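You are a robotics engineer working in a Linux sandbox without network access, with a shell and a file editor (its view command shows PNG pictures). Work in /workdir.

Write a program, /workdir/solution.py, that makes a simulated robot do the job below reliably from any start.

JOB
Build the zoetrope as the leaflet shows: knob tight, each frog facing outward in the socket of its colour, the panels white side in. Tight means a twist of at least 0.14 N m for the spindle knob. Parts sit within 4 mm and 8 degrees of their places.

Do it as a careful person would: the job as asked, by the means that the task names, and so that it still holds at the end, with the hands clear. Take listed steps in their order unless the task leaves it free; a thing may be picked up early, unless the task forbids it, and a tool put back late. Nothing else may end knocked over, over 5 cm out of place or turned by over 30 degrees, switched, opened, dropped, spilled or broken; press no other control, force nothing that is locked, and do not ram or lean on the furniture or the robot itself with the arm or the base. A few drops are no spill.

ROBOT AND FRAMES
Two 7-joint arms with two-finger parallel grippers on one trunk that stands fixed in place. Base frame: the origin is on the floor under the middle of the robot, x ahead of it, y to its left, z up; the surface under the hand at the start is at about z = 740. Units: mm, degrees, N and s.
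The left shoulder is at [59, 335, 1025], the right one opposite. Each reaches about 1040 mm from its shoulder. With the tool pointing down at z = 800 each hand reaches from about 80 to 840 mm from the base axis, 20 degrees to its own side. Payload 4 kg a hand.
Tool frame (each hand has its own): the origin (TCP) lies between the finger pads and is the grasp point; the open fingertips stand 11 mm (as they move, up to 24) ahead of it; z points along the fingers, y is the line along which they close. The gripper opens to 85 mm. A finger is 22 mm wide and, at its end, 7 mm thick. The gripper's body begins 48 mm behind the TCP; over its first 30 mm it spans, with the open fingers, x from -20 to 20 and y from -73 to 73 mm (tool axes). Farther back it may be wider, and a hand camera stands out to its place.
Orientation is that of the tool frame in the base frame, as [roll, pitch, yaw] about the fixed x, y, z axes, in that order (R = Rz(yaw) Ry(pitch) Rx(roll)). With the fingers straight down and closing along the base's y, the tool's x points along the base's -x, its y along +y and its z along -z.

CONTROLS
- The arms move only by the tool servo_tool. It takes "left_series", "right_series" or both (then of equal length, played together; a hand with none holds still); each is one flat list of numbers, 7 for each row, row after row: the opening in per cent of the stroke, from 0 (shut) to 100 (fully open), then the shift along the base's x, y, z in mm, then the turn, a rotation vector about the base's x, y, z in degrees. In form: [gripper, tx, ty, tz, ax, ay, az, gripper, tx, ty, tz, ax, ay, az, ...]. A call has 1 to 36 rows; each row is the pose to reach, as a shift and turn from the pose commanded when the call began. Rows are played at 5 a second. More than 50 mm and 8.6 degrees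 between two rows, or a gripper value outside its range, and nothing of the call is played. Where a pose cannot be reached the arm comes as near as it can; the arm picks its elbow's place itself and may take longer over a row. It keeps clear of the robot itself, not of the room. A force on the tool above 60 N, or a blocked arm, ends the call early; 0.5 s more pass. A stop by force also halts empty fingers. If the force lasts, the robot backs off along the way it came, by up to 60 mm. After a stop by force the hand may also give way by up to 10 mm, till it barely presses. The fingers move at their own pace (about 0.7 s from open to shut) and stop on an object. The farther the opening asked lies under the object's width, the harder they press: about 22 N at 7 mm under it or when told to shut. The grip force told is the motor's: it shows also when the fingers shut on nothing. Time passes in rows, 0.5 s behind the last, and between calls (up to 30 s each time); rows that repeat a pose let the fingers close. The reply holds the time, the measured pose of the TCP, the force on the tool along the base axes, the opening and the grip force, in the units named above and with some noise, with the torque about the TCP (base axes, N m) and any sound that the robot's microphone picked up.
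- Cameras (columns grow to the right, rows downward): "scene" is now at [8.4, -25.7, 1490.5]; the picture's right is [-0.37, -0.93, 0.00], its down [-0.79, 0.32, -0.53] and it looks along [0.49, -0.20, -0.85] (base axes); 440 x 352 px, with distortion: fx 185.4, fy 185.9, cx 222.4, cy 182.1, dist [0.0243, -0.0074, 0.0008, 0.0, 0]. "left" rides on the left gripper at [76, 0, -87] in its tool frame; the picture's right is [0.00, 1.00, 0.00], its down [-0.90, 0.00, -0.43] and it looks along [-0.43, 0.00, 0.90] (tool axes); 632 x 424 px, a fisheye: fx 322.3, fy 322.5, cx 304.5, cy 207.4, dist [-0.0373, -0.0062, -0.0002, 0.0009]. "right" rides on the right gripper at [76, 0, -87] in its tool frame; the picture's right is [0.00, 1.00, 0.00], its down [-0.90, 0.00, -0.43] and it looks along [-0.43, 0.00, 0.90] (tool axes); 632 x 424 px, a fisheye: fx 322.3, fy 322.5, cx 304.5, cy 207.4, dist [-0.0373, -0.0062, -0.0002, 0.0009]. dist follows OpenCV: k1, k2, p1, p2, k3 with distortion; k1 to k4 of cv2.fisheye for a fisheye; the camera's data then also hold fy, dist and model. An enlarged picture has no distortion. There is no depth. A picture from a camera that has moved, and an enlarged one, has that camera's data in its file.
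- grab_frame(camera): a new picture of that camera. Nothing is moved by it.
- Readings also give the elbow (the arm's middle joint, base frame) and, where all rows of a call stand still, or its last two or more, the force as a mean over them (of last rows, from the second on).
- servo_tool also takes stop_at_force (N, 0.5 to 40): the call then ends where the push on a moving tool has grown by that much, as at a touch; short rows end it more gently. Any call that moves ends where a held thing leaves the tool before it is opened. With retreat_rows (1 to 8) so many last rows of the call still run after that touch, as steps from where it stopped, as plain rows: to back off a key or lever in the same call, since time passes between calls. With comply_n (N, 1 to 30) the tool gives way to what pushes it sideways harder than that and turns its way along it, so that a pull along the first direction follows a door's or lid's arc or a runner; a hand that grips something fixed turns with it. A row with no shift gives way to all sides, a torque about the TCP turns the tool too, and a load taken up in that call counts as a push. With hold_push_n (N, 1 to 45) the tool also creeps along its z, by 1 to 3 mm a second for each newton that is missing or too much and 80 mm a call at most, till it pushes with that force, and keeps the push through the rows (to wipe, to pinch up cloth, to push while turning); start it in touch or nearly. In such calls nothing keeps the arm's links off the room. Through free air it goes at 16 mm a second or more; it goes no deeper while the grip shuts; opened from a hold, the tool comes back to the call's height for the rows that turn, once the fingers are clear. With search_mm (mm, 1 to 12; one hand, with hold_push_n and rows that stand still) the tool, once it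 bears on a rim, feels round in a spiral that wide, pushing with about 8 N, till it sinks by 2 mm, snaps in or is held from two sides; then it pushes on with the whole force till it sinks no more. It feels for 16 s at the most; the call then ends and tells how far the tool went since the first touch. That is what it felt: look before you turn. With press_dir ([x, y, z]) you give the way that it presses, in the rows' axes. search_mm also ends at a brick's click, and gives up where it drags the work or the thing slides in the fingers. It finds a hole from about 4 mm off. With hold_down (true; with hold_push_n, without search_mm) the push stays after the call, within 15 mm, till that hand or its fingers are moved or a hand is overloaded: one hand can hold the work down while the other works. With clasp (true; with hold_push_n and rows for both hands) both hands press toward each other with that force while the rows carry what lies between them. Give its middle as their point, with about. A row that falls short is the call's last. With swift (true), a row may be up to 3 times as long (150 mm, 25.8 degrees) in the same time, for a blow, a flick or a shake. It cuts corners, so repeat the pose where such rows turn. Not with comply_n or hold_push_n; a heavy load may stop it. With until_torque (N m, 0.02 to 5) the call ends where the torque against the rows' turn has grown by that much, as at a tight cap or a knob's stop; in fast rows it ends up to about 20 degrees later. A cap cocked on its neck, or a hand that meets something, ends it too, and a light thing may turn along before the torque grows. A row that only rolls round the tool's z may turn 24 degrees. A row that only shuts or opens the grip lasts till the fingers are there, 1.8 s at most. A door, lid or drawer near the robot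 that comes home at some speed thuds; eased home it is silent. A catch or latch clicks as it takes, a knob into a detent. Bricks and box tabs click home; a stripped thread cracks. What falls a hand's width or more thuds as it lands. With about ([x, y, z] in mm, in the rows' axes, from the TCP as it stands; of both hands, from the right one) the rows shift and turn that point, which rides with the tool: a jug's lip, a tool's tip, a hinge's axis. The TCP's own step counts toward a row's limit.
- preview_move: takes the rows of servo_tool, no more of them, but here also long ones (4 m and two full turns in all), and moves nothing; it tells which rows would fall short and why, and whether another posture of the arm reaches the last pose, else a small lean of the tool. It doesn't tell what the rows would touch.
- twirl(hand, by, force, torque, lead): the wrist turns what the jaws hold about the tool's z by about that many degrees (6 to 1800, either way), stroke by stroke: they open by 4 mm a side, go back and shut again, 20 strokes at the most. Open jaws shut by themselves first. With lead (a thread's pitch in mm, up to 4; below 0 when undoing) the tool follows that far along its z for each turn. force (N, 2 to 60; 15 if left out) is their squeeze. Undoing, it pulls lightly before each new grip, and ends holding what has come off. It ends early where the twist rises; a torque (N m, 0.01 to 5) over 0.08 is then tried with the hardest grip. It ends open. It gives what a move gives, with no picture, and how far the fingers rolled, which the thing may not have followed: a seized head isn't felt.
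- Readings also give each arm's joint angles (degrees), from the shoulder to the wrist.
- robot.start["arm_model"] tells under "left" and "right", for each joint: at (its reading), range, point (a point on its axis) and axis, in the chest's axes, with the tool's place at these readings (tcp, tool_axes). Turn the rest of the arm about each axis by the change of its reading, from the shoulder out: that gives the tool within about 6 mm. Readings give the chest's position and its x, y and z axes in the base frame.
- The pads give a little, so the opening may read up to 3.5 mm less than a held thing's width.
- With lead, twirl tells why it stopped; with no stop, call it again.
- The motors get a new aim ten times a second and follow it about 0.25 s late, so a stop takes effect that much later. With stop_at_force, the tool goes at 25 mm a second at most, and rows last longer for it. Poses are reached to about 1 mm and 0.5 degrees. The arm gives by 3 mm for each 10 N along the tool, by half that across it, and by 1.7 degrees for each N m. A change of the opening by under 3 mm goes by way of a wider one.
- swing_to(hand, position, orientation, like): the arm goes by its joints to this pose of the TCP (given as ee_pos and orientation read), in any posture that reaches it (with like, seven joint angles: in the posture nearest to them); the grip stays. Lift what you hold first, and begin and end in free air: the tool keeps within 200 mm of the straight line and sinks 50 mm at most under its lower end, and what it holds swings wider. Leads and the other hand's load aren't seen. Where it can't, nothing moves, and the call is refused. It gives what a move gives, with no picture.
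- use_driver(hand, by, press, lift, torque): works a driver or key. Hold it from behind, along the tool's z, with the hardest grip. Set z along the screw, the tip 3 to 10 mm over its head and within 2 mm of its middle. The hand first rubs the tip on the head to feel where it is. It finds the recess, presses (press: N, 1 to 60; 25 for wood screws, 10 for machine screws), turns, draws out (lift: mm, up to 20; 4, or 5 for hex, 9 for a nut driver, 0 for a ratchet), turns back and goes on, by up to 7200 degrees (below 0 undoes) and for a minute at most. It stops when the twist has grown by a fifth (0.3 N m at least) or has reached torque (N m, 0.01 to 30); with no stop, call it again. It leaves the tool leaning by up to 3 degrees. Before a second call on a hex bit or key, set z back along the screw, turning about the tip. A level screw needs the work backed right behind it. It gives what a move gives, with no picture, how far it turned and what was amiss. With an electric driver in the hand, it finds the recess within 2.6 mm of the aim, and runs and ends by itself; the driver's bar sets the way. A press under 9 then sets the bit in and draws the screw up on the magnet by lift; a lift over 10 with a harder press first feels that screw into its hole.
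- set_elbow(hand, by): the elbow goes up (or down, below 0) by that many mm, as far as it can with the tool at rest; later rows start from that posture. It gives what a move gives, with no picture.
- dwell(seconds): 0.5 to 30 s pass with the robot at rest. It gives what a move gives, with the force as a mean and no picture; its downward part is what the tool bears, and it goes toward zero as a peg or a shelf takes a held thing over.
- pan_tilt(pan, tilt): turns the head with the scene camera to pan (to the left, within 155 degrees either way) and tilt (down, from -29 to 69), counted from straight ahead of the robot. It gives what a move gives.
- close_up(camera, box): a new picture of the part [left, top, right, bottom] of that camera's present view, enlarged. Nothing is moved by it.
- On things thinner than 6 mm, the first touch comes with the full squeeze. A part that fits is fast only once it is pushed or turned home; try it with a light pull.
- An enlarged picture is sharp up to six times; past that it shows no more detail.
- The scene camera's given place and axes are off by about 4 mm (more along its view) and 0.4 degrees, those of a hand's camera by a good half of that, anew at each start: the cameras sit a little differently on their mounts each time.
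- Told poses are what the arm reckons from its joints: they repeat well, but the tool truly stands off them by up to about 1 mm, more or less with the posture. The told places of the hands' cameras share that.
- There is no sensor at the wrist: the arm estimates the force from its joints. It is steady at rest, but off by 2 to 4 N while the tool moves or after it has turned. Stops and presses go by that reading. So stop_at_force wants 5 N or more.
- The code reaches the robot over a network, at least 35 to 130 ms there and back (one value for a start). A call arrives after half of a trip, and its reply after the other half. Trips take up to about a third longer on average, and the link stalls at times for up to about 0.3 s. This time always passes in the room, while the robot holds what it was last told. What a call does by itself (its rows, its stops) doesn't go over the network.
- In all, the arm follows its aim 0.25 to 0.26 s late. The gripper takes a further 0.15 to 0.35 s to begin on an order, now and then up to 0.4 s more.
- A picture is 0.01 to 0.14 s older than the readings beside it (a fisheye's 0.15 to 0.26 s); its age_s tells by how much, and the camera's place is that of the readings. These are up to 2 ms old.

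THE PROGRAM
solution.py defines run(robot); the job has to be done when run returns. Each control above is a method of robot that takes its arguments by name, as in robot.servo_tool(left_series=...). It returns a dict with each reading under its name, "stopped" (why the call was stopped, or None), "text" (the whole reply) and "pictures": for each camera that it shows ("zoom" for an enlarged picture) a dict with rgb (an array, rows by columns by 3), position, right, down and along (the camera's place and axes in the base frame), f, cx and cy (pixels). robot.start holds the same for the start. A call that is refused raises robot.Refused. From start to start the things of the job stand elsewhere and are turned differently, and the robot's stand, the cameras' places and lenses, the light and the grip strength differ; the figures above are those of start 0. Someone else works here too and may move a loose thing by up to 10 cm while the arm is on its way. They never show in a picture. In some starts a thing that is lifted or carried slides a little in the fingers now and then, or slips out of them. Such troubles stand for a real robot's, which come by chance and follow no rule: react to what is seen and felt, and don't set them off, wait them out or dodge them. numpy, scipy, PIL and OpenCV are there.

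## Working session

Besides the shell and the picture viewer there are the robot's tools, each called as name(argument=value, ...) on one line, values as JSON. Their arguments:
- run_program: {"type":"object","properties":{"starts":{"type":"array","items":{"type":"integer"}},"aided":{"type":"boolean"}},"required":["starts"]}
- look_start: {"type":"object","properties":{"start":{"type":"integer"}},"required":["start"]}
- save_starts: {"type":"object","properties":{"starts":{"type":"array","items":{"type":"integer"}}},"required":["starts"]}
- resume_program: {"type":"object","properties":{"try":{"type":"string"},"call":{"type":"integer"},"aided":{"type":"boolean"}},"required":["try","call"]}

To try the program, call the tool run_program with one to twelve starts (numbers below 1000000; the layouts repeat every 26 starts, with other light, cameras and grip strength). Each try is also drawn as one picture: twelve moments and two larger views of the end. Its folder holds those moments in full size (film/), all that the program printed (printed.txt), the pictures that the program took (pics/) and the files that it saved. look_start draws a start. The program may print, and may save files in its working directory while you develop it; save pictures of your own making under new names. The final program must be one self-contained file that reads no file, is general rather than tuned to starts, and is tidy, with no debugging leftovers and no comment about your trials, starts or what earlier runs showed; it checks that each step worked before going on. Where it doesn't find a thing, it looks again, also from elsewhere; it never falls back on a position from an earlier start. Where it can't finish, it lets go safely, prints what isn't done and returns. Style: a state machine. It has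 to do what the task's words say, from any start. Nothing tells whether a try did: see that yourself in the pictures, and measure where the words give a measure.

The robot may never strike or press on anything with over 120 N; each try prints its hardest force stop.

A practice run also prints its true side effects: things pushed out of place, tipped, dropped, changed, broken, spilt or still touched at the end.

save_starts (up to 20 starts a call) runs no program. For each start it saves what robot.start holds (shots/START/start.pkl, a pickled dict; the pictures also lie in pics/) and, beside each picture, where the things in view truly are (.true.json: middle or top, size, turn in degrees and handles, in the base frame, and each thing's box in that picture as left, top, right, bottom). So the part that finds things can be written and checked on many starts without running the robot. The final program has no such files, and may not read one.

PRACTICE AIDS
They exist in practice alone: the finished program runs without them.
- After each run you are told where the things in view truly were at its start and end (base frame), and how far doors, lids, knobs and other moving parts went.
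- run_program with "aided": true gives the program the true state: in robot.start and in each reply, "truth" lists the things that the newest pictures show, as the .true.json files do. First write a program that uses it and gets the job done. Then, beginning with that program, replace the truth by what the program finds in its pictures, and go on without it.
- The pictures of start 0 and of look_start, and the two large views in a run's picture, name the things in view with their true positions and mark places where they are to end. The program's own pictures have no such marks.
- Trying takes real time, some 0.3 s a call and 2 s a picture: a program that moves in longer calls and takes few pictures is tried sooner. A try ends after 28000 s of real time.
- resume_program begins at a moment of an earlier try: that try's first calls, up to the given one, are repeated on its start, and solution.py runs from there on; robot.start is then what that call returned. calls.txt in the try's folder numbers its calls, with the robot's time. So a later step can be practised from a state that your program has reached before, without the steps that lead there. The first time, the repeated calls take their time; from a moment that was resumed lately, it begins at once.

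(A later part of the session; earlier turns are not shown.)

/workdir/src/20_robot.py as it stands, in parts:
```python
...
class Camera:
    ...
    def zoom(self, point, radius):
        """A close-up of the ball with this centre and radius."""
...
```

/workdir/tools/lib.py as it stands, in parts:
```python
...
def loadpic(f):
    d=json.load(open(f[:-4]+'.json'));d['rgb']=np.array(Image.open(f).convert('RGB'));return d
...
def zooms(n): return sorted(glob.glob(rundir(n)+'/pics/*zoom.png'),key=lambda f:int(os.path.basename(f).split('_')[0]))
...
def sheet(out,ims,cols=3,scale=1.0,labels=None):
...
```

```bash
cd /workdir && cat tools/exp.sh tools/debug.py tools/lib.py tools/truth.py tools/fit4.py; cat solution.py | tail -80
```

```text
#!/bin/bash
# builds solution.py from src + tracing + the experiment on stdin
cd /workdir; (for f in src/*.py; do cat $f; echo; echo; done; cat tools/debug.py; cat) > solution.py; python3 -m py_compile solution.py

# ---- development-only tracing, left out of the final build
import time as _time, pickle as _pickle, os as _os
np.set_printoptions(precision=1,suppress=True,linewidth=200)
class _Trace:
    def __init__(s,robot):
        s._r=robot;s.start=dict(robot.start);s.Refused=robot.Refused;s.n=0;s.t0=_time.time();s.nz=0
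        if 'arm_model' not in s.start: s.start['arm_model']=_ARM
        s.start.setdefault('pictures',{})
    def __getattr__(s,name):
        f=getattr(s._r,name)
        def g(**k):
            s.n+=1
            r=f(**k)
            if name in('close_up','grab_frame'):
                if name=='close_up': s.nz+=1
                print(f"  #{s.n} {name} {k.get('camera')} z{s.nz-1}")
                return r
            h=k.get('hand') or ('left' if 'left_series' in k else 'right')
            ex={a:b for a,b in r.items() if not a.startswith(('left_','right_','chest','head')) and 'joints allow' not in a and a not in('text','truth','pictures','time') and b is not None}
            op={a:b for a,b in k.items() if not a.endswith('series') and a!='hand'}
            if h+'_ee_pos' in r:
                print(f"  #{s.n} t{r['time']} w{_time.time()-s.t0:.0f} {name[:5]} {h[0]} {r[h+'_ee_pos']} {r[h+'_orientation']} F{r[h+'_contact_force']} T{r[h+'_torque'][2]} w{r[h+'_grip_width']}/{r[h+'_finger_force']} q{[int(v) for v in r[h+'_joint angles']]} {op or ''} {ex or ''}".replace(', ',','))
            else: print(f"  #{s.n} {name}",r['text'])
            return r
        return g
_ARM={'left': {'at': [-7.93, 28.61, -38.62, 84.0, 18.15, 73.77, 147.64], 'range': [[-175.0, 175.0], [-126.0, 126.0], [-175.0, 175.0], [2.0, 145.0], [-175.0, 175.0], [-117.0, 117.0], [-175.0, 175.0]], 'point': [[60.0, 330.0, -128.4], [59.3, 335.3, 0.0], [158.2, 355.5, 184.7], [255.2, 364.0, 371.3], [421.4, 251.5, 314.8], [507.2, 196.9, 285.1], [507.0, 196.9, 117.6]], 'axis': [[0.0, 0.0, -1.0], [-0.138, 0.9904, 0.0], [0.4743, 0.0661, 0.8779], [0.4349, 0.8494, -0.2989], [0.8108, -0.5138, -0.2804], [0.5353, 0.8447, 0.0001], [-0.0007, 0.0006, -1.0]], 'slides': [False, False, False, False, False, False, False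], 'tcp': [506.9, 197.0, -24.4], 'tool_axes': [[-1.0, 0.0, 0.0007], [0.0, 1.0, 0.0006], [-0.0007, 0.0006, -1.0]]}, 'right': {'at': [-25.84, 32.58, -65.46, 83.33, 29.63, 82.77, 140.15], 'range': [[-175.0, 175.0], [-126.0, 126.0], [-175.0, 175.0], [2.0, 145.0], [-175.0, 175.0], [-117.0, 117.0], [-175.0, 175.0]], 'point': [[60.0, -330.0, -128.4], [57.7, -334.8, 0.0], [156.9, -390.0, 177.3], [255.6, -434.8, 357.7], [411.3, -298.1, 334.9], [492.1, -230.7, 321.7], [492.2, -230.5, 154.2]], 'axis': [[0.0, 0.0, 1.0], [0.4358, 0.9, 0.0], [-0.4847, 0.2347, -0.8426], [-0.5088, 0.7079, 0.4899], [-0.7629, -0.6344, 0.1243], [-0.6395, 0.7688, -0.0009], [-0.0018, -0.0004, 1.0]], 'slides': [False, False, False, False, False, False, False], 'tcp': [492.5, -230.5, 12.2], 'tool_axes': [[-1.0, 0.0017, -0.0018], [0.0017, 1.0, 0.0004], [0.0018, 0.0004, -1.0]]}}
import glob,json,sys,os,pickle,time
for _f in sorted(glob.glob('/workdir/src/*.py')): exec(compile(open(_f).read(),_f,'exec'))
from PIL import Image
np.set_printoptions(precision=2,suppress=True,linewidth=170)
def loadpic(f):
    d=json.load(open(f[:-4]+'.json'));d['rgb']=np.array(Image.open(f).convert('RGB'));return d
def rundir(n): return glob.glob('/workdir/runs/%03d_*'%n)[0]
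def zooms(n): return sorted(glob.glob(rundir(n)+'/pics/*zoom.png'),key=lambda f:int(os.path.basename(f).split('_')[0]))
def draw(view,pts,im=None,col=(0,255,0),r=1):
    im=view.rgb.copy() if im is None else im
    for u in view.project(np.asarray(pts).reshape(-1,3)):
        if np.abs(u).max()<5000: cv2.circle(im,tuple(int(v) for v in np.round(u*16)),int(16*r),col,-1,cv2.LINE_AA,4)
    return im
def sheet(out,ims,cols=3,scale=1.0,labels=None):
    ims=[cv2.resize(i if i.ndim==3 else np.dstack([i]*3),None,fx=scale,fy=scale,interpolation=cv2.INTER_AREA if scale<1 else cv2.INTER_CUBIC) for i in ims]
    h=max(i.shape[0] for i in ims);w=max(i.shape[1] for i in ims);cols=min(cols,len(ims))
    W=np.zeros((h*((len(ims)+cols-1)//cols),w*cols,3),np.uint8)
    for k,i in enumerate(ims):
        W[h*(k//cols):h*(k//cols)+i.shape[0],w*(k%cols):w*(k%cols)+i.shape[1]]=i
        cv2.putText(W,str(labels[k] if labels else k),(w*(k%cols)+3,h*(k//cols)+13),0,0.45,(255,255,0),1,cv2.LINE_AA)
    Image.fromarray(W).save('/workdir/pics/'+out+'.png')
import json,glob,sys,pickle
def truth(s):
    T={}
    for c in ['scene','right','left']:
        for t in json.load(open(f'/workdir/shots/{s}/pics/000_{c}.true.json'))['things']:
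            T[(t['name'],tuple(t.get('centre',t.get('top',[]))))]=t
    return [T[k] for k in sorted(T)]
if __name__=='__main__':
  for s in range(26):
    d=pickle.load(open(f'/workdir/shots/{s}/start.pkl','rb'))
    print('==',s,d['left_ee_pos'],d['right_ee_pos'],d['head pan, tilt'],d['chest position'])
    T=truth(s)
    P=[t for t in T if t['name']=='drum panel']
    print('  panels',len(P),P[0]['centre'],P[-1]['centre'],[int(p['yaw']) for p in P])
    for t in T:
        if t['name'] not in('drum panel','hopping frog'): print('  ',t['name'],t['centre'],t['size'],t['yaw'],t['tilt'],{k:v for k,v in t.items() if k not in('name','centre','size','yaw','tilt','box')})
    print('  frogs',' | '.join('%d,%d z%d-%d y%d t%d'%(*t['centre'][:2],*t['foot_top_z'],t['yaw'],t['tilt']) for t in T if t['name']=='hopping frog'))
from lib import *
from scipy.optimize import least_squares
Z=zooms(7);cal=pickle.load(open('/workdir/tools/cal8f.pkl','rb'))
FR={'red':([552,284,783],87,43,[20,22,23,24,25]),'orange':([640,-94,793],-5,53,[26,27,28,29]),'yellow':([630,-192,805],58,65,[30,31,32,33]),
'green':([310,65,815],-27,75,[34,35,39,40]),'teal':([687,148,819],126,79,[42,43,44,45]),'blue':([365,35,823],-50,72,[47,49,50,51,52,53])}
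names='a b c p pz ex ey ez er fx fy fz fa fb fc lx ly lz la lb lc sx sw'.split()
g0=[15,12,9.3,3.2,2.9,8,7,10.6,4.7,10.3,9,-7.7,3.9,3,4.4,-9,10.5,-8,9,4.2,8,0,4]
def prims(g,ang):
    a,b,c,p,pz,ex,ey,ez,er,fx,fy,fz,fa,fb,fc,lx,ly,lz,la,lb,lc,sx,sw=g
    P=[(np.zeros(3),np.eye(3),np.array([a,b,c]),p)]
    for s in(1,-1): P+=[(np.array([ex,s*ey,ez]),np.eye(3),np.ones(3)*er,2),(np.array([fx,s*fy,fz]),np.eye(3),np.array([fa,fb,fc]),2),(np.array([lx+ang[1],s*ly,lz+ang[2]]),np.eye(3),np.array([la+ang[3],lb,lc+ang[4]]),2)]
    Rp=turn(-EY*ang[0]);return [(Rp@c,Rp@R,r,p) for c,R,r,p in P]
A=np.linspace(0,2*np.pi,48,endpoint=False)
def contour(g,ang,L,cam):
    P=prims(g,ang);E=[];ID=[]
    for i,(c,R,r,p) in enumerate(P):
        d=unit(c-cam);u=unit(np.cross(d,[.1,.2,1]));w=np.cross(d,u);a=A if i==0 else A[::3]
        n=np.cos(a)[:,None]*u+np.sin(a)[:,None]*w;n=n-d*r.mean()/norm(c-cam);m=(n@R)*r;q=p/(p-1)
        x=r*np.sign(m)*abs(m)**(q-1)/((abs(m)**q).sum(1,keepdims=True))**((q-1)/q)
        E.append(np.stack([x@R.T+c,np.cross(d,n)],1));ID+=[i]*len(a)
    sx,sw=g[-2:]
    for cx,cy in((1,1),(1,-1),(-1,1),(-1,-1)): E.append(segment((sx+cx*sw,cy*sw,-10),(sx+cx*sw,cy*sw,-L),10,.05));ID+=[7]*10
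    E.append(placed(Pose(p=[sx,0,0]),rectangle(sw,sw,-L,4,4)));ID+=[7]*16
    return np.concatenate(E),np.array(ID)
def visible(g,ang,L,cam):
    E,ID=contour(g,ang,L,cam);t=np.arange(-60,60,.7);X=E[:,0,None]+unit(E[:,0]-cam)[:,None]*t[:,None]
    ok=np.ones(len(E),bool);eye=np.isin(ID,[1,4])
    for i,(c,R,r,p) in enumerate(prims(g,ang)):
        ins=(abs(((X-c)@R)/(r+.3))**p).sum(-1)<1
        ok&=~((ins&(~eye[:,None]|(t<0))).any(1)&(ID!=i))
    ins=(abs(X[...,0]-g[-2])<g[-1]-.1)&(abs(X[...,1])<g[-1]-.1)&(X[...,2]>-L+.1)&(X[...,2]<0)
    return ok&~(ins.any(1)&~eye)
V=[(k,View(loadpic(Z[i]),Pose().nudged(cal['right' if n in('orange','yellow') else 'left']))) for k,(n,f) in enumerate(FR.items()) for i in f[3]]
x=np.r_[g0,np.concatenate([[*(np.array(f[0])+level(f[1]-90)*2-[0,0,16]),f[1]-90,f[2]-16,15*np.sin(k*np.pi/4),0,0,0,0] for k,f in enumerate(FR.values())]),np.zeros(3*len(V))]
x0=x.copy();G=len(g0)
def ed(x,j,vis=False):
    k,v=V[j];f=x[G+10*k:G+10*k+10];P=Pose.upright(f[:3]+x[G+60+3*j:][:3],f[3]);cam=P.inv()(v.pose.p)
    if vis: return visible(x[:G],f[5:],f[4],cam)
    return placed(P,contour(x[:G],f[5:],f[4],cam)[0])
w=np.r_[np.full(G,.05),np.tile([.02,.02,.02,3,.02,.002,.1,.1,.1,.1],6),np.full(3*len(V),.3)]
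for reach in (3,3,2,2,1.5,1,1,.6):
    M=[]
    for j,(k,v) in enumerate(V):
        E=ed(x,j);s=v.scale(E[0,0]);p,n,ok=find_edges(v,E,reach*s,5);M.append((p,n,ok&ed(x,j,True),s))
    def rj(x,j):
        p,n,ok,s=M[j];return ((V[j][1].project(ed(x,j)[ok,0])-p[ok])*n[ok]).sum(1)/s
    for it in range(2):
        H=np.diag(w**2)+np.eye(len(x))*1e-3;b=-w**2*(x-x0);rr=[]
        for j,(k,v) in enumerate(V):
            r=rj(x,j);idx=np.r_[np.arange(G),G+10*k+np.arange(10),G+60+3*j+np.arange(3)];J=np.stack([(rj(x+.01*np.eye(len(x))[i],j)-r)/.01 for i in idx],1)
            ww=1/(1+(r/(reach*.4))**2)**1.5;H[np.ix_(idx,idx)]+=J.T@(J*ww[:,None]);b[idx]-=J.T@(r*ww);rr+=list(r)
        x=x+np.linalg.solve(H,b)
    print(reach,np.median(np.abs(rr)))
print(dict(zip(names,x[:G].round(2).tolist())))
for k,n in enumerate(FR):
    f=x[G+10*k:G+10*k+10];print(n,f[:6],'leg c',x[15]+f[6],x[17]+f[7],'r',x[18]+f[8],x[20]+f[9])
sheet('a',[np.rot90(draw(V[j][1],ed(x,j)[ed(x,j,True),0],r=2),2)[60:570,130:500] for j in (0,3,4,5,8,9,10,13,14,17,20,24)],6,.75)
                           for a, b, count in lines])


# --------------------------------------------------------------------------
# Finding things in pictures
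# --------------------------------------------------------------------------

def mount_error(view, tool, width):
    """The hand camera's offset from its told place, from how it sees the open fingers."""
    view.pose = view.told
    edges = np.concatenate([finger_edges(side, width) for side in (-1, 1)])
    tip, inner = tip_ahead(width), width / 2
    outline = np.array([(11, 6.5, -6), (11, 6.5, -10), (9.7, 4.5, -1.65), (9.7, 2, -1.65), (4, 0, 0), (-2, 0, 0),
                        (-11, 0, -8), (-11, 0, -14), (-11, 0, -20)]) + (0, inner, tip)
    core = np.array([4.0, inner, tip - 18])
    shifts = np.array(list(itertools.product(np.arange(-6, 6.1, 0.75), repeat=3)))
    brightness = np.log(view.smooth.sum(2) + 30)
    contrast = 0
    for side in (-1, 1):
        at = view.project(tool(outline * (1, side, 1) + shifts[:, None]))
        inward = 2.5 * unit(view.project(tool(core * (1, side, 1) + shifts[:, None])) - at)
        step = view.sample(at - inward, brightness) - view.sample(at + inward, brightness)
        contrast = contrast + np.clip(step, -0.5, 0.8).sum(1)
    start = tool @ Pose(p=shifts[np.argmax(contrast)])
    seen, share = fit_pose([view], lambda *_: edges, start, (1.2, 0.8, 0.6), (0.01, 0.01, 0.01, 0.5, 0.5, 0.5))
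    return view.told.inv() @ tool @ seen.inv() @ view.told, share



# ---- development-only tracing, left out of the final build
import time as _time, pickle as _pickle, os as _os
np.set_printoptions(precision=1,suppress=True,linewidth=200)
class _Trace:
    def __init__(s,robot):
        s._r=robot;s.start=dict(robot.start);s.Refused=robot.Refused;s.n=0;s.t0=_time.time();s.nz=0
        if 'arm_model' not in s.start: s.start['arm_model']=_ARM
        s.start.setdefault('pictures',{})
    def __getattr__(s,name):
        f=getattr(s._r,name)
        def g(**k):
            s.n+=1
            r=f(**k)
            if name in('close_up','grab_frame'):
                if name=='close_up': s.nz+=1
                print(f"  #{s.n} {name} {k.get('camera')} z{s.nz-1}")
                return r
            h=k.get('hand') or ('left' if 'left_series' in k else 'right')
            ex={a:b for a,b in r.items() if not a.startswith(('left_','right_','chest','head')) and 'joints allow' not in a and a not in('text','truth','pictures','time') and b is not None}
            op={a:b for a,b in k.items() if not a.endswith('series') and a!='hand'}
            if h+'_ee_pos' in r:
                print(f"  #{s.n} t{r['time']} w{_time.time()-s.t0:.0f} {name[:5]} {h[0]} {r[h+'_ee_pos']} {r[h+'_orientation']} F{r[h+'_contact_force']} T{r[h+'_torque'][2]} w{r[h+'_grip_width']}/{r[h+'_finger_force']} q{[int(v) for v in r[h+'_joint angles']]} {op or ''} {ex or ''}".replace(', ',','))
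            else: print(f"  #{s.n} {name}",r['text'])
            return r
        return g
_ARM={'left': {'at': [-7.93, 28.61, -38.62, 84.0, 18.15, 73.77, 147.64], 'range': [[-175.0, 175.0], [-126.0, 126.0], [-175.0, 175.0], [2.0, 145.0], [-175.0, 175.0], [-117.0, 117.0], [-175.0, 175.0]], 'point': [[60.0, 330.0, -128.4], [59.3, 335.3, 0.0], [158.2, 355.5, 184.7], [255.2, 364.0, 371.3], [421.4, 251.5, 314.8], [507.2, 196.9, 285.1], [507.0, 196.9, 117.6]], 'axis': [[0.0, 0.0, -1.0], [-0.138, 0.9904, 0.0], [0.4743, 0.0661, 0.8779], [0.4349, 0.8494, -0.2989], [0.8108, -0.5138, -0.2804], [0.5353, 0.8447, 0.0001], [-0.0007, 0.0006, -1.0]], 'slides': [False, False, False, False, False, False, False], 'tcp': [506.9, 197.0, -24.4], 'tool_axes': [[-1.0, 0.0, 0.0007], [0.0, 1.0, 0.0006], [-0.0007, 0.0006, -1.0]]}, 'right': {'at': [-25.84, 32.58, -65.46, 83.33, 29.63, 82.77, 140.15], 'range': [[-175.0, 175.0], [-126.0, 126.0], [-175.0, 175.0], [2.0, 145.0], [-175.0, 175.0], [-117.0, 117.0], [-175.0, 175.0]], 'point': [[60.0, -330.0, -128.4], [57.7, -334.8, 0.0], [156.9, -390.0, 177.3], [255.6, -434.8, 357.7], [411.3, -298.1, 334.9], [492.1, -230.7, 321.7], [492.2, -230.5, 154.2]], 'axis': [[0.0, 0.0, 1.0], [0.4358, 0.9, 0.0], [-0.4847, 0.2347, -0.8426], [-0.5088, 0.7079, 0.4899], [-0.7629, -0.6344, 0.1243], [-0.6395, 0.7688, -0.0009], [-0.0018, -0.0004, 1.0]], 'slides': [False, False, False, False, False, False, False], 'tcp': [492.5, -230.5, 12.2], 'tool_axes': [[-1.0, 0.0017, -0.0018], [0.0017, 1.0, 0.0004], [0.0018, 0.0004, -1.0]]}}
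def run(robot):
    rig=Rig(_Trace(robot));L,R=rig.arms['left'],rig.arms['right']
    R.camera.error=Pose().nudged([1.36,.79,-2.92,-.07,.03,-.19])
    for d in [EX*.25]*5+[-EX*.25]*5+[EY*.25]*4+[0*EX]*2:
        R.shift(d,rest=1)
    for d in [EY*.25]*4+[0*EX]*2:
        R.play([R.pose.shifted(d+UP*4),R.pose.shifted(d),R.pose.shifted(d)])
    G=Pose(fingers_down(90),[581.1,-392.2,751+30.5])
    R.opening=50;R.move(G.shifted(UP*100),G,pace=25)
    R.grip(0,rest=4)
    H=R.pose.inv()@Pose(p=[581.1,-392.2,751])
    T=Pose(p=[407.3,-211,850])@H.inv()
    R.move(G.shifted(UP*100),T,T.shifted(-UP*24),pace=25)
    R.camera.zoom(R.pose([0,0,25]),30)
    print('knob',(R.pose@H).p)
    R.shift(-UP*14,pace=2,stop_at_force=6)
    print('knob',(R.pose@H).p)
    R.camera.zoom(R.pose([0,0,25]),30)
    for i in range(4):
        r=rig.call('twirl',hand='right',by=720,lead=1.0,torque=0.2)
        print('knob',(R.pose@H).p)
        R.camera.zoom(R.pose([0,0,25]),30)
        print(r['text'].split('head pan')[0].split('right_elbow')[1],r['stopped'])
        if r['stopped']: break
    print(' '*2000)
```

View /workdir/start0/pics/000_scene.png

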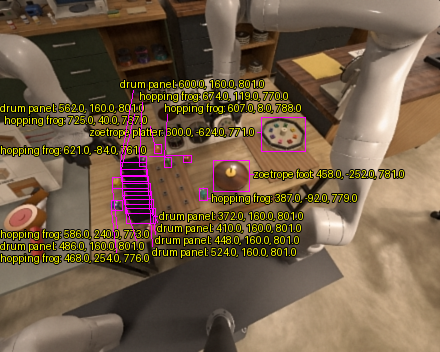

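```bash
cd /workdir && ls runs/010_start8 runs/010_start8/pics runs/008_start0/pics && cat runs/010_start8/calls.txt | tail -40 && python3 tools/truth.py | cut -c1-330
```

```text
runs/008_start0/pics:
000_left.json
000_left.png
000_right.json
000_right.png
000_scene.json
000_scene.png
005_scene.json
005_scene.png
006_zoom.json
006_zoom.png
007_zoom.json
007_zoom.png
008_zoom.json
008_zoom.png
009_zoom.json
009_zoom.png
010_zoom.json
010_zoom.png
011_zoom.json
011_zoom.png
012_zoom.json
012_zoom.png
013_zoom.json
013_zoom.png
014_left.json
014_left.png
015_right.json
015_right.png

runs/010_start8:
calls.txt
film
film.png
pics
printed.txt
solution.py

runs/010_start8/pics:
041_zoom.json
041_zoom.png
042_left.json
042_left.png
043_right.json
043_right.png
044_scene.json
044_scene.png
075_zoom.json
075_zoom.png
078_zoom.json
078_zoom.png
081_zoom.json
081_zoom.png
084_zoom.json
084_zoom.png
087_zoom.json
087_zoom.png
090_zoom.json
090_zoom.png
32 49.7 s close_up
33 49.8 s grab_frame
34 49.8 s grab_frame
35 49.9 s grab_frame
36 50.9 s servo_tool
37 51.8 s servo_tool
38 52.8 s servo_tool
39 53.8 s servo_tool
40 54.7 s servo_tool
41 55.7 s servo_tool
42 56.6 s servo_tool
43 57.6 s servo_tool
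44 58.6 s servo_tool
45 59.8 s servo_tool
46 60.7 s servo_tool
47 61.7 s servo_tool
48 62.6 s servo_tool
49 63.6 s servo_tool
50 64.6 s servo_tool
51 65.5 s servo_tool
52 66.7 s servo_tool
53 67.9 s servo_tool
54 69.1 s servo_tool
55 70.2 s servo_tool
56 71.4 s servo_tool
57 72.6 s servo_tool
58 76.3 s servo_tool
59 78.5 s servo_tool
60 82.7 s servo_tool
61 82.7 s close_up
62 84.2 s servo_tool
63 84.2 s close_up
64 134.4 s twirl
65 134.5 s close_up
66 193.7 s twirl
67 193.8 s close_up
68 253.8 s twirl
69 253.9 s close_up
70 283.5 s twirl
71 283.6 s close_up
== 0 [507.0, 196.7, 1000.1] [492.4, -230.7, 1037.1] [-21.8, 58.2] [-0.1, 0.0, 1024.9]
  panels 7 [372.0, 160.0, 801.0] [600.0, 160.0, 801.0] [-90, -90, -90, -90, -90, -90, -90]
   zoetrope foot [458.0, -252.0, 781.0] [176.0, 176.0, 82.0] 45.0 0 {'foot_top_z': [740.0, 822.0]}
   zoetrope platter [600.0, -624.0, 771.0] [238.0, 238.0, 40.0] -88.0 0 {'foot_top_z': [751.0, 791.0]}
  frogs 387,-92 z740-819 y103 t0 | 468,254 z740-812 y-22 t0 | 586,240 z740-805 y55 t0 | 607,8 z751-826 y-109 t0 | 621,-84 z740-783 y-121 t0 | 674,119 z740-800 y-30 t0 | 725,40 z740-793 y9 t0
== 1 [490.7, 232.4, 1020.6] [447.7, -99.9, 1078.4] [-8.7, 54.4] [0.0, 0.1, 1024.7]
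  panels 7 [422.0, 310.0, 801.0] [650.0, 310.0, 801.0] [-90, -90, -90, -90, -90, -90, -90]
   zoetrope foot [573.0, -94.0, 781.0] [176.0, 176.0, 82.0] 103.0 0 {'foot_top_z': [740.0, 822.0]}
   zoetrope platter [581.0, -414.0, 771.0] [238.0, 238.0, 40.0] -92.0 0 {'foot_top_z': [751.0, 791.0]}
  frogs 413,181 z751-826 y71 t0 | 415,-53 z740-793 y-16 t0 | 440,66 z740-788 y-20 t0 | 494,194 z751-811 y-90 t0 | 552,62 z736-771 y-105 t92 | 649,67 z740-783 y-148 t0 | 717,166 z740-805 y-94 t0
== 2 [511.8, 181.8, 1015.0] [428.1, -168.3, 1058.5] [-13.1, 61.4] [0.0, -0.1, 1024.7]
  panels 7 [272.0, 260.0, 801.0] [500.0, 260.0, 801.0] [-90, -90, -90, -90, -90, -90, -90]
   zoetrope foot [436.0, -139.0, 781.0] [176.0, 176.0, 82.0] -178.0 0 {'foot_top_z': [740.0, 822.0]}
   zoetrope platter [463.0, -534.0, 771.0] [238.0, 238.0, 40.0] -1.0 0 {'foot_top_z': [751.0, 791.0]}
  frogs 227,127 z740-793 y59 t0 | 380,354 z740-819 y1 t0 | 390,176 z751-823 y-86 t0 | 412,46 z751-826 y-138 t0 | 531,8 z740-783 y48 t0 | 546,90 z751-811 y-147 t0 | 633,198 z740-805 y-116 t0
== 3 [507.0, 301.4, 999.0] [520.2, -155.1, 1003.2] [-13.8, 55.3] [-0.1, -0.0, 1024.9]
  panels 7 [422.0, 260.0, 801.0] [650.0, 260.0, 801.0] [-90, -90, -90, -90, -90, -90, -90]
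   zoetrope foot [578.0, -166.0, 781.0] [176.0, 176.0, 82.0] 17.0 0 {'foot_top_z': [740.0, 822.0]}
   zoetrope platter [629.0, -551.0, 771.0] [238.0, 238.0, 40.0] -99.0 0 {'foot_top_z': [751.0, 791.0]}
  frogs 369,212 z740-812 y-121 t0 | 495,67 z751-811 y-153 t0 | 496,334 z740-805 y120 t0 | 540,-5 z740-783 y-4 t0 | 622,132 z751-826 y80 t0 | 727,220 z740-819 y122 t0 | 736,326 z740-793 y162 t0
== 4 [499.1, 380.1, 1034.9] [375.9, -20.2, 1039.8] [-1.3, 54.3] [0.0, -0.0, 1024.7]
  panels 7 [422.0, 360.0, 801.0] [650.0, 360.0, 801.0] [-90, -90, -90, -90, -90, -90, -90]
   zoetrope foot [576.0, -28.0, 781.0] [176.0, 176.0, 82.0] 98.0 0 {'foot_top_z': [740.0, 822.0]}
   zoetrope platter [592.0, -386.0, 771.0] [238.0, 238.0, 40.0] 87.0 0 {'foot_top_z': [751.0, 791.0]}
  frogs 369,124 z740-800 y-161 t0 | 385,333 z740-812 y79 t0 | 426,-133 z740-819 y131 t0 | 427,5 z740-805 y-10 t0 | 561,275 z751-826 y177 t0 | 571,458 z740-793 y-65 t0 | 783,363 z740-783 y27 t0
== 5 [534.9, 279.6, 1011.5] [516.7, -167.0, 1000.0] [-24.4, 59.5] [0.1, 0.2, 1024.8]
  panels 7 [322.0, 160.0, 801.0] [550.0, 160.0, 801.0] [-90, -90, -90, -90, -90, -90, -90]
   zoetrope foot [505.0, -233.0, 781.0] [176.0, 176.0, 82.0] -85.0 0 {'foot_top_z': [740.0, 822.0]}
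   zoetrope platter [554.0, -658.0, 771.0] [238.0, 238.0, 40.0] -20.0 0 {'foot_top_z': [751.0, 791.0]}
  frogs 276,-179 z740-815 y-72 t0 | 285,64 z740-819 y-85 t0 | 306,251 z740-812 y111 t0 | 356,-344 z740-800 y120 t0 | 395,238 z740-793 y40 t0 | 548,-121 z730-783 y-64 t157 | 646,19 z740-805 y-76 t0
== 6 [438.9, 448.1, 1086.1] [375.7, -15.7, 1021.7] [-1.4, 55.8] [-0.0, 0.0, 1025.0]
  panels 7 [372.0, 360.0, 801.0] [600.0, 360.0, 801.0] [-90, -90, -90, -90, -90, -90, -90]
   zoetrope foot [514.0, -35.0, 781.0] [176.0, 176.0, 82.0] 150.0 0 {'foot_top_z': [740.0, 822.0]}
   zoetrope platter [592.0, -419.0, 771.0] [238.0, 238.0, 40.0] 161.0 0 {'foot_top_z': [751.0, 791.0]}
  frogs 325,440 z740-815 y114 t0 | 336,30 z740-800 y37 t0 | 430,177 z751-794 y-47 t0 | 446,125 z740-805 y88 t0 | 506,253 z751-823 y-158 t0 | 650,184 z751-804 y-65 t0 | 731,312 z740-819 y40 t0
== 7 [486.0, 243.7, 1052.8] [514.6, -174.6, 1031.9] [-17.6, 62.2] [-0.1, 0.2, 1024.8]
  panels 7 [272.0, 248.0, 801.0] [499.0, 256.0, 801.0] [-88, -88, -88, -88, -88, -88, -88]
   zoetrope foot [462.0, -122.0, 781.0] [176.0, 176.0, 82.0] -93.0 0 {'foot_top_z': [740.0, 822.0]}
   zoetrope platter [371.0, -534.0, 771.0] [238.0, 238.0, 40.0] 24.0 0 {'foot_top_z': [751.0, 791.0]}
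  frogs 239,-86 z740-800 y-142 t0 | 240,95 z740-815 y70 t0 | 296,-56 z740-812 y104 t0 | 450,47 z751-804 y12 t0 | 507,21 z740-805 y-120 t0 | 623,302 z740-819 y171 t0 | 633,129 z740-783 y-109 t0
== 8 [500.2, 211.3, 1019.9] [508.1, -285.9, 1038.8] [-17.0, 61.6] [-0.1, -0.1, 1024.7]
  panels 7 [351.0, 189.0, 801.0] [579.0, 177.0, 801.0] [-93, -93, -93, -93, -93, -93, -93]
   zoetrope foot [406.0, -210.0, 781.0] [176.0, 176.0, 82.0] -66.0 0 {'foot_top_z': [740.0, 822.0]}
   zoetrope platter [495.0, -567.0, 771.0] [238.0, 238.0, 40.0] -104.0 0 {'foot_top_z': [751.0, 791.0]}
  frogs 310,65 z740-815 y-27 t0 | 365,35 z751-823 y-50 t0 | 478,89 z751-811 y6 t0 | 552,284 z740-783 y87 t0 | 630,-192 z740-805 y58 t0 | 640,-94 z740-793 y-5 t0 | 687,148 z740-819 y126 t0
== 9 [476.8, 262.3, 1041.2] [446.6, -107.9, 1059.9] [-11.2, 58.5] [-0.1, -0.1, 1024.7]
  panels 7 [361.0, 299.0, 801.0] [589.0, 298.0, 801.0] [-90, -90, -90, -90, -90, -90, -90]
   zoetrope foot [478.0, -93.0, 781.0] [176.0, 176.0, 82.0] -38.0 0 {'foot_top_z': [740.0, 822.0]}
   zoetrope platter [484.0, -496.0, 771.0] [238.0, 238.0, 40.0] 145.0 0 {'foot_top_z': [751.0, 791.0]}
  frogs 330,394 z740-815 y172 t0 | 533,150 z751-811 y69 t0 | 553,83 z751-830 y93 t0 | 588,177 z751-804 y122 t0 | 637,-23 z740-812 y-85 t0 | 652,30 z740-805 y101 t0 | 709,345 z740-783 y-111 t0
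== 10 [439.3, 135.8, 1044.3] [531.0, -258.3, 1006.3] [-28.8, 66.7] [0.1, 0.2, 1024.8]
  panels 7 [322.0, 160.0, 801.0] [550.0, 160.0, 801.0] [-90, -90, -90, -90, -90, -90, -90]
   zoetrope foot [441.0, -246.0, 781.0] [176.0, 176.0, 82.0] 88.0 0 {'foot_top_z': [740.0, 822.0]}
   zoetrope platter [484.0, -642.0, 771.0] [238.0, 238.0, 40.0] 63.0 0 {'foot_top_z': [751.0, 791.0]}
  frogs 309,-202 z740-819 y-179 t0 | 329,-25 z751-823 y151 t0 | 339,248 z740-793 y-58 t0 | 358,47 z751-811 y7 t0 | 436,-109 z740-815 y-139 t0 | 503,237 z740-805 y-77 t0 | 562,-76 z740-783 y-113 t0
== 11 [519.1, 160.5, 998.2] [480.1, -254.4, 1052.5] [-22.4, 55.3] [-0.1, 0.1, 1024.9]
  panels 7 [372.0, 210.0, 801.0] [600.0, 210.0, 801.0] [-90, -90, -90, -90, -90, -90, -90]
   zoetrope foot [500.0, -222.0, 781.0] [176.0, 176.0, 82.0] -176.0 0 {'foot_top_z': [740.0, 822.0]}
   zoetrope platter [516.0, -572.0, 771.0] [238.0, 238.0, 40.0] -160.0 0 {'foot_top_z': [751.0, 791.0]}
  frogs 323,41 z740-805 y-53 t0 | 358,-28 z740-812 y16 t0 | 369,-241 z740-800 y69 t0 | 539,-31 z740-815 y-35 t0 | 603,86 z751-804 y127 t0 | 649,-113 z740-783 y91 t0 | 684,241 z740-819 y-118 t0
== 12 [473.6, 452.6, 1042.2] [375.8, -16.1, 987.1] [-13.1, 46.0] [-0.0, 0.0, 1024.7]
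  panels 7 [422.0, 310.0, 801.0] [650.0, 310.0, 801.0] [-90, -90, -90, -90, -90, -90, -90]
   zoetrope foot [585.0, -85.0, 781.0] [176.0, 176.0, 82.0] -106.0 0 {'foot_top_z': [740.0, 822.0]}
   zoetrope platter [532.0, -429.0, 771.0] [238.0, 238.0, 40.0] 59.0 0 {'foot_top_z': [751.0, 791.0]}
  frogs 431,50 z740-805 y-96 t0 | 449,403 z740-793 y60 t0 | 546,80 z740-819 y-174 t0 | 560,407 z740-812 y125 t0 | 726,183 z740-800 y99 t0 | 731,273 z740-815 y-116 t0 | 735,364 z740-783 y32 t0
== 13 [451.5, 446.3, 1085.4] [376.0, 2.9, 1032.9] [2.0, 53.8] [0.0, -0.1, 1025.0]
  panels 7 [422.0, 360.0, 801.0] [650.0, 360.0, 801.0] [-90, -90, -90, -90, -90, -90, -90]
   zoetrope foot [562.0, -22.0, 781.0] [176.0, 176.0, 82.0] -85.0 0 {'foot_top_z': [740.0, 822.0]}
   zoetrope platter [583.0, -345.0, 771.0] [238.0, 238.0, 40.0] -90.0 0 {'foot_top_z': [751.0, 791.0]}
  frogs 372,424 z740-815 y107 t0 | 394,81 z740-800 y-106 t0 | 430,-20 z740-819 y118 t0 | 461,160 z751-794 y-179 t0 | 607,115 z740-812 y-147 t0 | 682,-152 z740-805 y79 t0 | 722,403 z740-793 y-178 t0
== 14 [482.4, 249.7, 1078.2] [442.8, -123.6, 1077.2] [-10.7, 54.9] [-0.1, 0.1, 1024.6]
  panels 7 [378.0, 323.0, 801.0] [606.0, 319.0, 801.0] [-91, -91, -91, -91, -91, -91, -91]
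   zoetrope foot [544.0, -105.0, 781.0] [176.0, 176.0, 82.0] -163.0 0 {'foot_top_z': [740.0, 822.0]}
   zoetrope platter [458.0, -462.0, 771.0] [238.0, 238.0, 40.0] 162.0 0 {'foot_top_z': [751.0, 791.0]}
  frogs 321,-25 z740-793 y-37 t0 | 338,297 z740-815 y-99 t0 | 382,-215 z740-800 y99 t0 | 472,241 z751-830 y123 t0 | 636,143 z751-823 y-28 t0 | 723,265 z740-783 y-79 t0 | 725,323 z740-805 y-104 t0
== 15 [498.8, 215.3, 1022.2] [558.9, -283.9, 983.8] [-20.8, 60.7] [0.1, -0.1, 1024.9]
  panels 7 [422.0, 160.0, 801.0] [650.0, 160.0, 801.0] [-90, -90, -90, -90, -90, -90, -90]
   zoetrope foot [591.0, -201.0, 781.0] [176.0, 176.0, 82.0] -54.0 0 {'foot_top_z': [740.0, 822.0]}
   zoetrope platter [534.0, -654.0, 771.0] [238.0, 238.0, 40.0] -99.0 0 {'foot_top_z': [751.0, 791.0]}
  frogs 392,-54 z740-800 y144 t0 | 405,-308 z740-819 y32 t0 | 428,-176 z740-815 y-64 t0 | 487,256 z740-812 y-168 t0 | 509,88 z751-816 y124 t0 | 717,56 z740-793 y-135 t0 | 774,84 z740-783 y-147 t0
== 16 [449.5, 98.5, 1092.0] [450.1, -304.6, 1068.9] [-30.1, 62.9] [0.1, 0.1, 1024.9]
  panels 7 [272.0, 160.0, 801.0] [500.0, 160.0, 801.0] [-90, -90, -90, -90, -90, -90, -90]
   zoetrope foot [331.0, -235.0, 781.0] [176.0, 176.0, 82.0] -165.0 0 {'foot_top_z': [740.0, 822.0]}
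   zoetrope platter [356.0, -657.0, 771.0] [238.0, 238.0, 40.0] -68.0 0 {'foot_top_z': [751.0, 791.0]}
  frogs 256,40 z751-826 y-15 t0 | 312,-81 z740-793 y161 t0 | 461,256 z740-783 y75 t0 | 494,38 z751-823 y61 t0 | 511,-122 z740-800 y157 t0 | 579,75 z740-819 y128 t0 | 580,208 z740-805 y32 t0
== 17 [474.3, 265.3, 1015.9] [437.3, -142.1, 1085.8] [-3.2, 59.8] [-0.1, 0.1, 1024.9]
  panels 7 [322.0, 310.0, 801.0] [550.0, 310.0, 801.0] [-90, -90, -90, -90, -90, -90, -90]
   zoetrope foot [367.0, -98.0, 781.0] [176.0, 176.0, 82.0] -178.0 0 {'foot_top_z': [740.0, 822.0]}
   zoetrope platter [434.0, -348.0, 771.0] [238.0, 238.0, 40.0] 176.0 0 {'foot_top_z': [751.0, 791.0]}
  frogs 274,122 z740-819 y120 t0 | 319,217 z751-816 y42 t0 | 448,56 z740-800 y51 t0 | 465,181 z751-804 y176 t0 | 532,73 z740-815 y-78 t0 | 626,186 z740-783 y-40 t0 | 654,339 z740-812 y111 t0
== 18 [490.0, 235.5, 1063.3] [532.1, -111.6, 1001.7] [-10.9, 49.0] [-0.0, 0.0, 1024.7]
  panels 7 [370.0, 317.0, 801.0] [598.0, 317.0, 801.0] [-90, -90, -90, -90, -90, -90, -90]
   zoetrope foot [500.0, -118.0, 781.0] [176.0, 176.0, 82.0] -13.0 0 {'foot_top_z': [740.0, 822.0]}
   zoetrope platter [432.0, -441.0, 771.0] [238.0, 238.0, 40.0] -155.0 0 {'foot_top_z': [751.0, 791.0]}
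  frogs 328,-4 z740-783 y-26 t0 | 338,116 z740-815 y54 t0 | 349,392 z740-819 y142 t0 | 549,-7 z732-790 y73 t111 | 613,26 z740-793 y74 t0 | 646,-65 z740-800 y-56 t0 | 671,184 z740-805 y-65 t0
== 19 [442.3, 315.1, 1065.4] [452.0, -84.6, 1029.9] [-9.1, 60.7] [-0.1, 0.2, 1024.7]
  panels 7 [305.0, 325.0, 801.0] [533.0, 333.0, 801.0] [-88, -88, -88, -88, -88, -88, -88]
   zoetrope foot [470.0, -88.0, 781.0] [176.0, 176.0, 82.0] 180.0 0 {'foot_top_z': [740.0, 822.0]}
   zoetrope platter [461.0, -513.0, 771.0] [238.0, 238.0, 40.0] -92.0 0 {'foot_top_z': [751.0, 791.0]}
  frogs 290,224 z751-804 y17 t0 | 298,-155 z740-819 y-75 t0 | 302,47 z740-800 y167 t0 | 358,57 z740-783 y-93 t0 | 454,54 z740-815 y-114 t0 | 467,402 z740-805 y-84 t0 | 503,114 z751-823 y-31 t0
== 20 [486.5, 242.5, 1069.7] [513.7, -177.6, 1040.7] [-16.6, 65.7] [-0.0, 0.2, 1024.9]
  panels 7 [251.0, 297.0, 801.0] [479.0, 300.0, 801.0] [-89, -89, -89, -89, -89, -89, -89]
   zoetrope foot [428.0, -110.0, 781.0] [176.0, 176.0, 82.0] -113.0 0 {'foot_top_z': [740.0, 822.0]}
   zoetrope platter [375.0, -506.0, 771.0] [238.0, 238.0, 40.0] -162.0 0 {'foot_top_z': [751.0, 791.0]}
  frogs 211,313 z740-783 y-15 t0 | 221,-62 z740-793 y-74 t0 | 249,177 z751-811 y71 t0 | 258,3 z740-815 y146 t0 | 386,94 z751-816 y-128 t0 | 436,176 z751-823 y-14 t0 | 601,299 z740-819 y27 t0
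== 21 [487.3, 241.7, 996.4] [441.6, -128.1, 1063.2] [-23.6, 67.8] [0.1, 0.0, 1024.8]
  panels 7 [272.0, 260.0, 801.0] [500.0, 260.0, 801.0] [-90, -90, -90, -90, -90, -90, -90]
   zoetrope foot [445.0, -146.0, 781.0] [176.0, 176.0, 82.0] 163.0 0 {'foot_top_z': [740.0, 822.0]}
   zoetrope platter [373.0, -499.0, 771.0] [238.0, 238.0, 40.0] -157.0 0 {'foot_top_z': [751.0, 791.0]}
  frogs 225,53 z740-783 y54 t0 | 259,177 z751-826 y-104 t0 | 287,13 z740-812 y-117 t0 | 294,-177 z740-819 y-38 t0 | 433,12 z740-800 y131 t0 | 520,5 z740-793 y101 t0 | 618,292 z740-805 y-17 t0
== 22 [485.8, 244.5, 1066.8] [425.9, -174.8, 1076.1] [-11.6, 63.0] [-0.2, -0.0, 1024.6]
  panels 7 [372.0, 310.0, 801.0] [600.0, 310.0, 801.0] [-90, -90, -90, -90, -90, -90, -90]
   zoetrope foot [553.0, -114.0, 781.0] [176.0, 176.0, 82.0] -88.0 0 {'foot_top_z': [740.0, 822.0]}
   zoetrope platter [427.0, -450.0, 771.0] [238.0, 238.0, 40.0] 115.0 0 {'foot_top_z': [751.0, 791.0]}
  frogs 327,328 z740-800 y-62 t0 | 341,145 z740-783 y-40 t0 | 403,43 z740-819 y-89 t0 | 594,100 z751-826 y-35 t0 | 652,28 z740-793 y-167 t0 | 723,337 z740-812 y91 t0 | 727,201 z740-805 y105 t0
== 23 [455.2, 297.9, 1064.0] [432.0, -158.1, 1093.0] [-13.1, 64.4] [0.2, 0.0, 1024.8]
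  panels 7 [276.0, 275.0, 801.0] [504.0, 275.0, 801.0] [-90, -90, -90, -90, -90, -90, -90]
   zoetrope foot [402.0, -150.0, 781.0] [176.0, 176.0, 82.0] -1.0 0 {'foot_top_z': [740.0, 822.0]}
   zoetrope platter [437.0, -526.0, 771.0] [238.0, 238.0, 40.0] -88.0 0 {'foot_top_z': [751.0, 791.0]}
  frogs 255,83 z751-804 y69 t0 | 277,-130 z740-819 y70 t0 | 374,-57 z737-778 y-105 t97 | 412,348 z740-800 y151 t0 | 416,-5 z740-783 y175 t0 | 612,293 z740-815 y-175 t0 | 616,164 z740-812 y-148 t0
== 24 [373.5, 44.8, 1042.8] [462.8, -423.4, 1019.5] [-24.0, 59.5] [-0.0, -0.1, 1024.8]
  panels 7 [322.0, 160.0, 801.0] [550.0, 160.0, 801.0] [-90, -90, -90, -90, -90, -90, -90]
   zoetrope foot [515.0, -255.0, 781.0] [176.0, 176.0, 82.0] -94.0 0 {'foot_top_z': [740.0, 822.0]}
   zoetrope platter [395.0, -567.0, 771.0] [238.0, 238.0, 40.0] 120.0 0 {'foot_top_z': [751.0, 791.0]}
  frogs 317,256 z740-812 y-98 t0 | 327,-348 z728-776 y-169 t78 | 330,-223 z739-773 y-169 t93 | 334,-183 z727-779 y144 t74 | 348,-301 z736-780 y0 t99 | 548,-88 z740-783 y-2 t0 | 661,125 z740-805 y-54 t0
== 25 [497.4, 402.9, 985.4] [375.2, 24.1, 1091.7] [-3.3, 56.7] [0.1, -0.0, 1024.8]
  panels 7 [372.0, 360.0, 801.0] [600.0, 360.0, 801.0] [-90, -90, -90, -90, -90, -90, -90]
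   zoetrope foot [438.0, -50.0, 781.0] [176.0, 176.0, 82.0] 8.0 0 {'foot_top_z': [740.0, 822.0]}
   zoetrope platter [554.0, -458.0, 771.0] [238.0, 238.0, 40.0] -4.0 0 {'foot_top_z': [751.0, 791.0]}
  frogs 330,120 z740-805 y25 t0 | 379,440 z740-793 y-6 t0 | 521,141 z751-794 y-14 t0 | 525,221 z751-823 y25 t0 | 583,102 z740-800 y-137 t0 | 629,-67 z740-819 y31 t0 | 690,280 z740-815 y75 t0
```

```bash
cd /workdir/tools && python3 -c "
from lib import *
Z=sorted(glob.glob('/workdir/runs/008_start5/pics/*zoom.png'))
sheet('a',[loadpic(z)['rgb'] for z in [Z[i] for i in (7,6,5,4,3,2,1,0)]],4,1.0)
Z=zooms(7)
print(len(Z))
sheet('b',[loadpic(Z[i])['rgb'] for i in range(14,len(Z),2)],7,.4,labels=list(range(14,len(Z),2)))
"
```

```text
54
```

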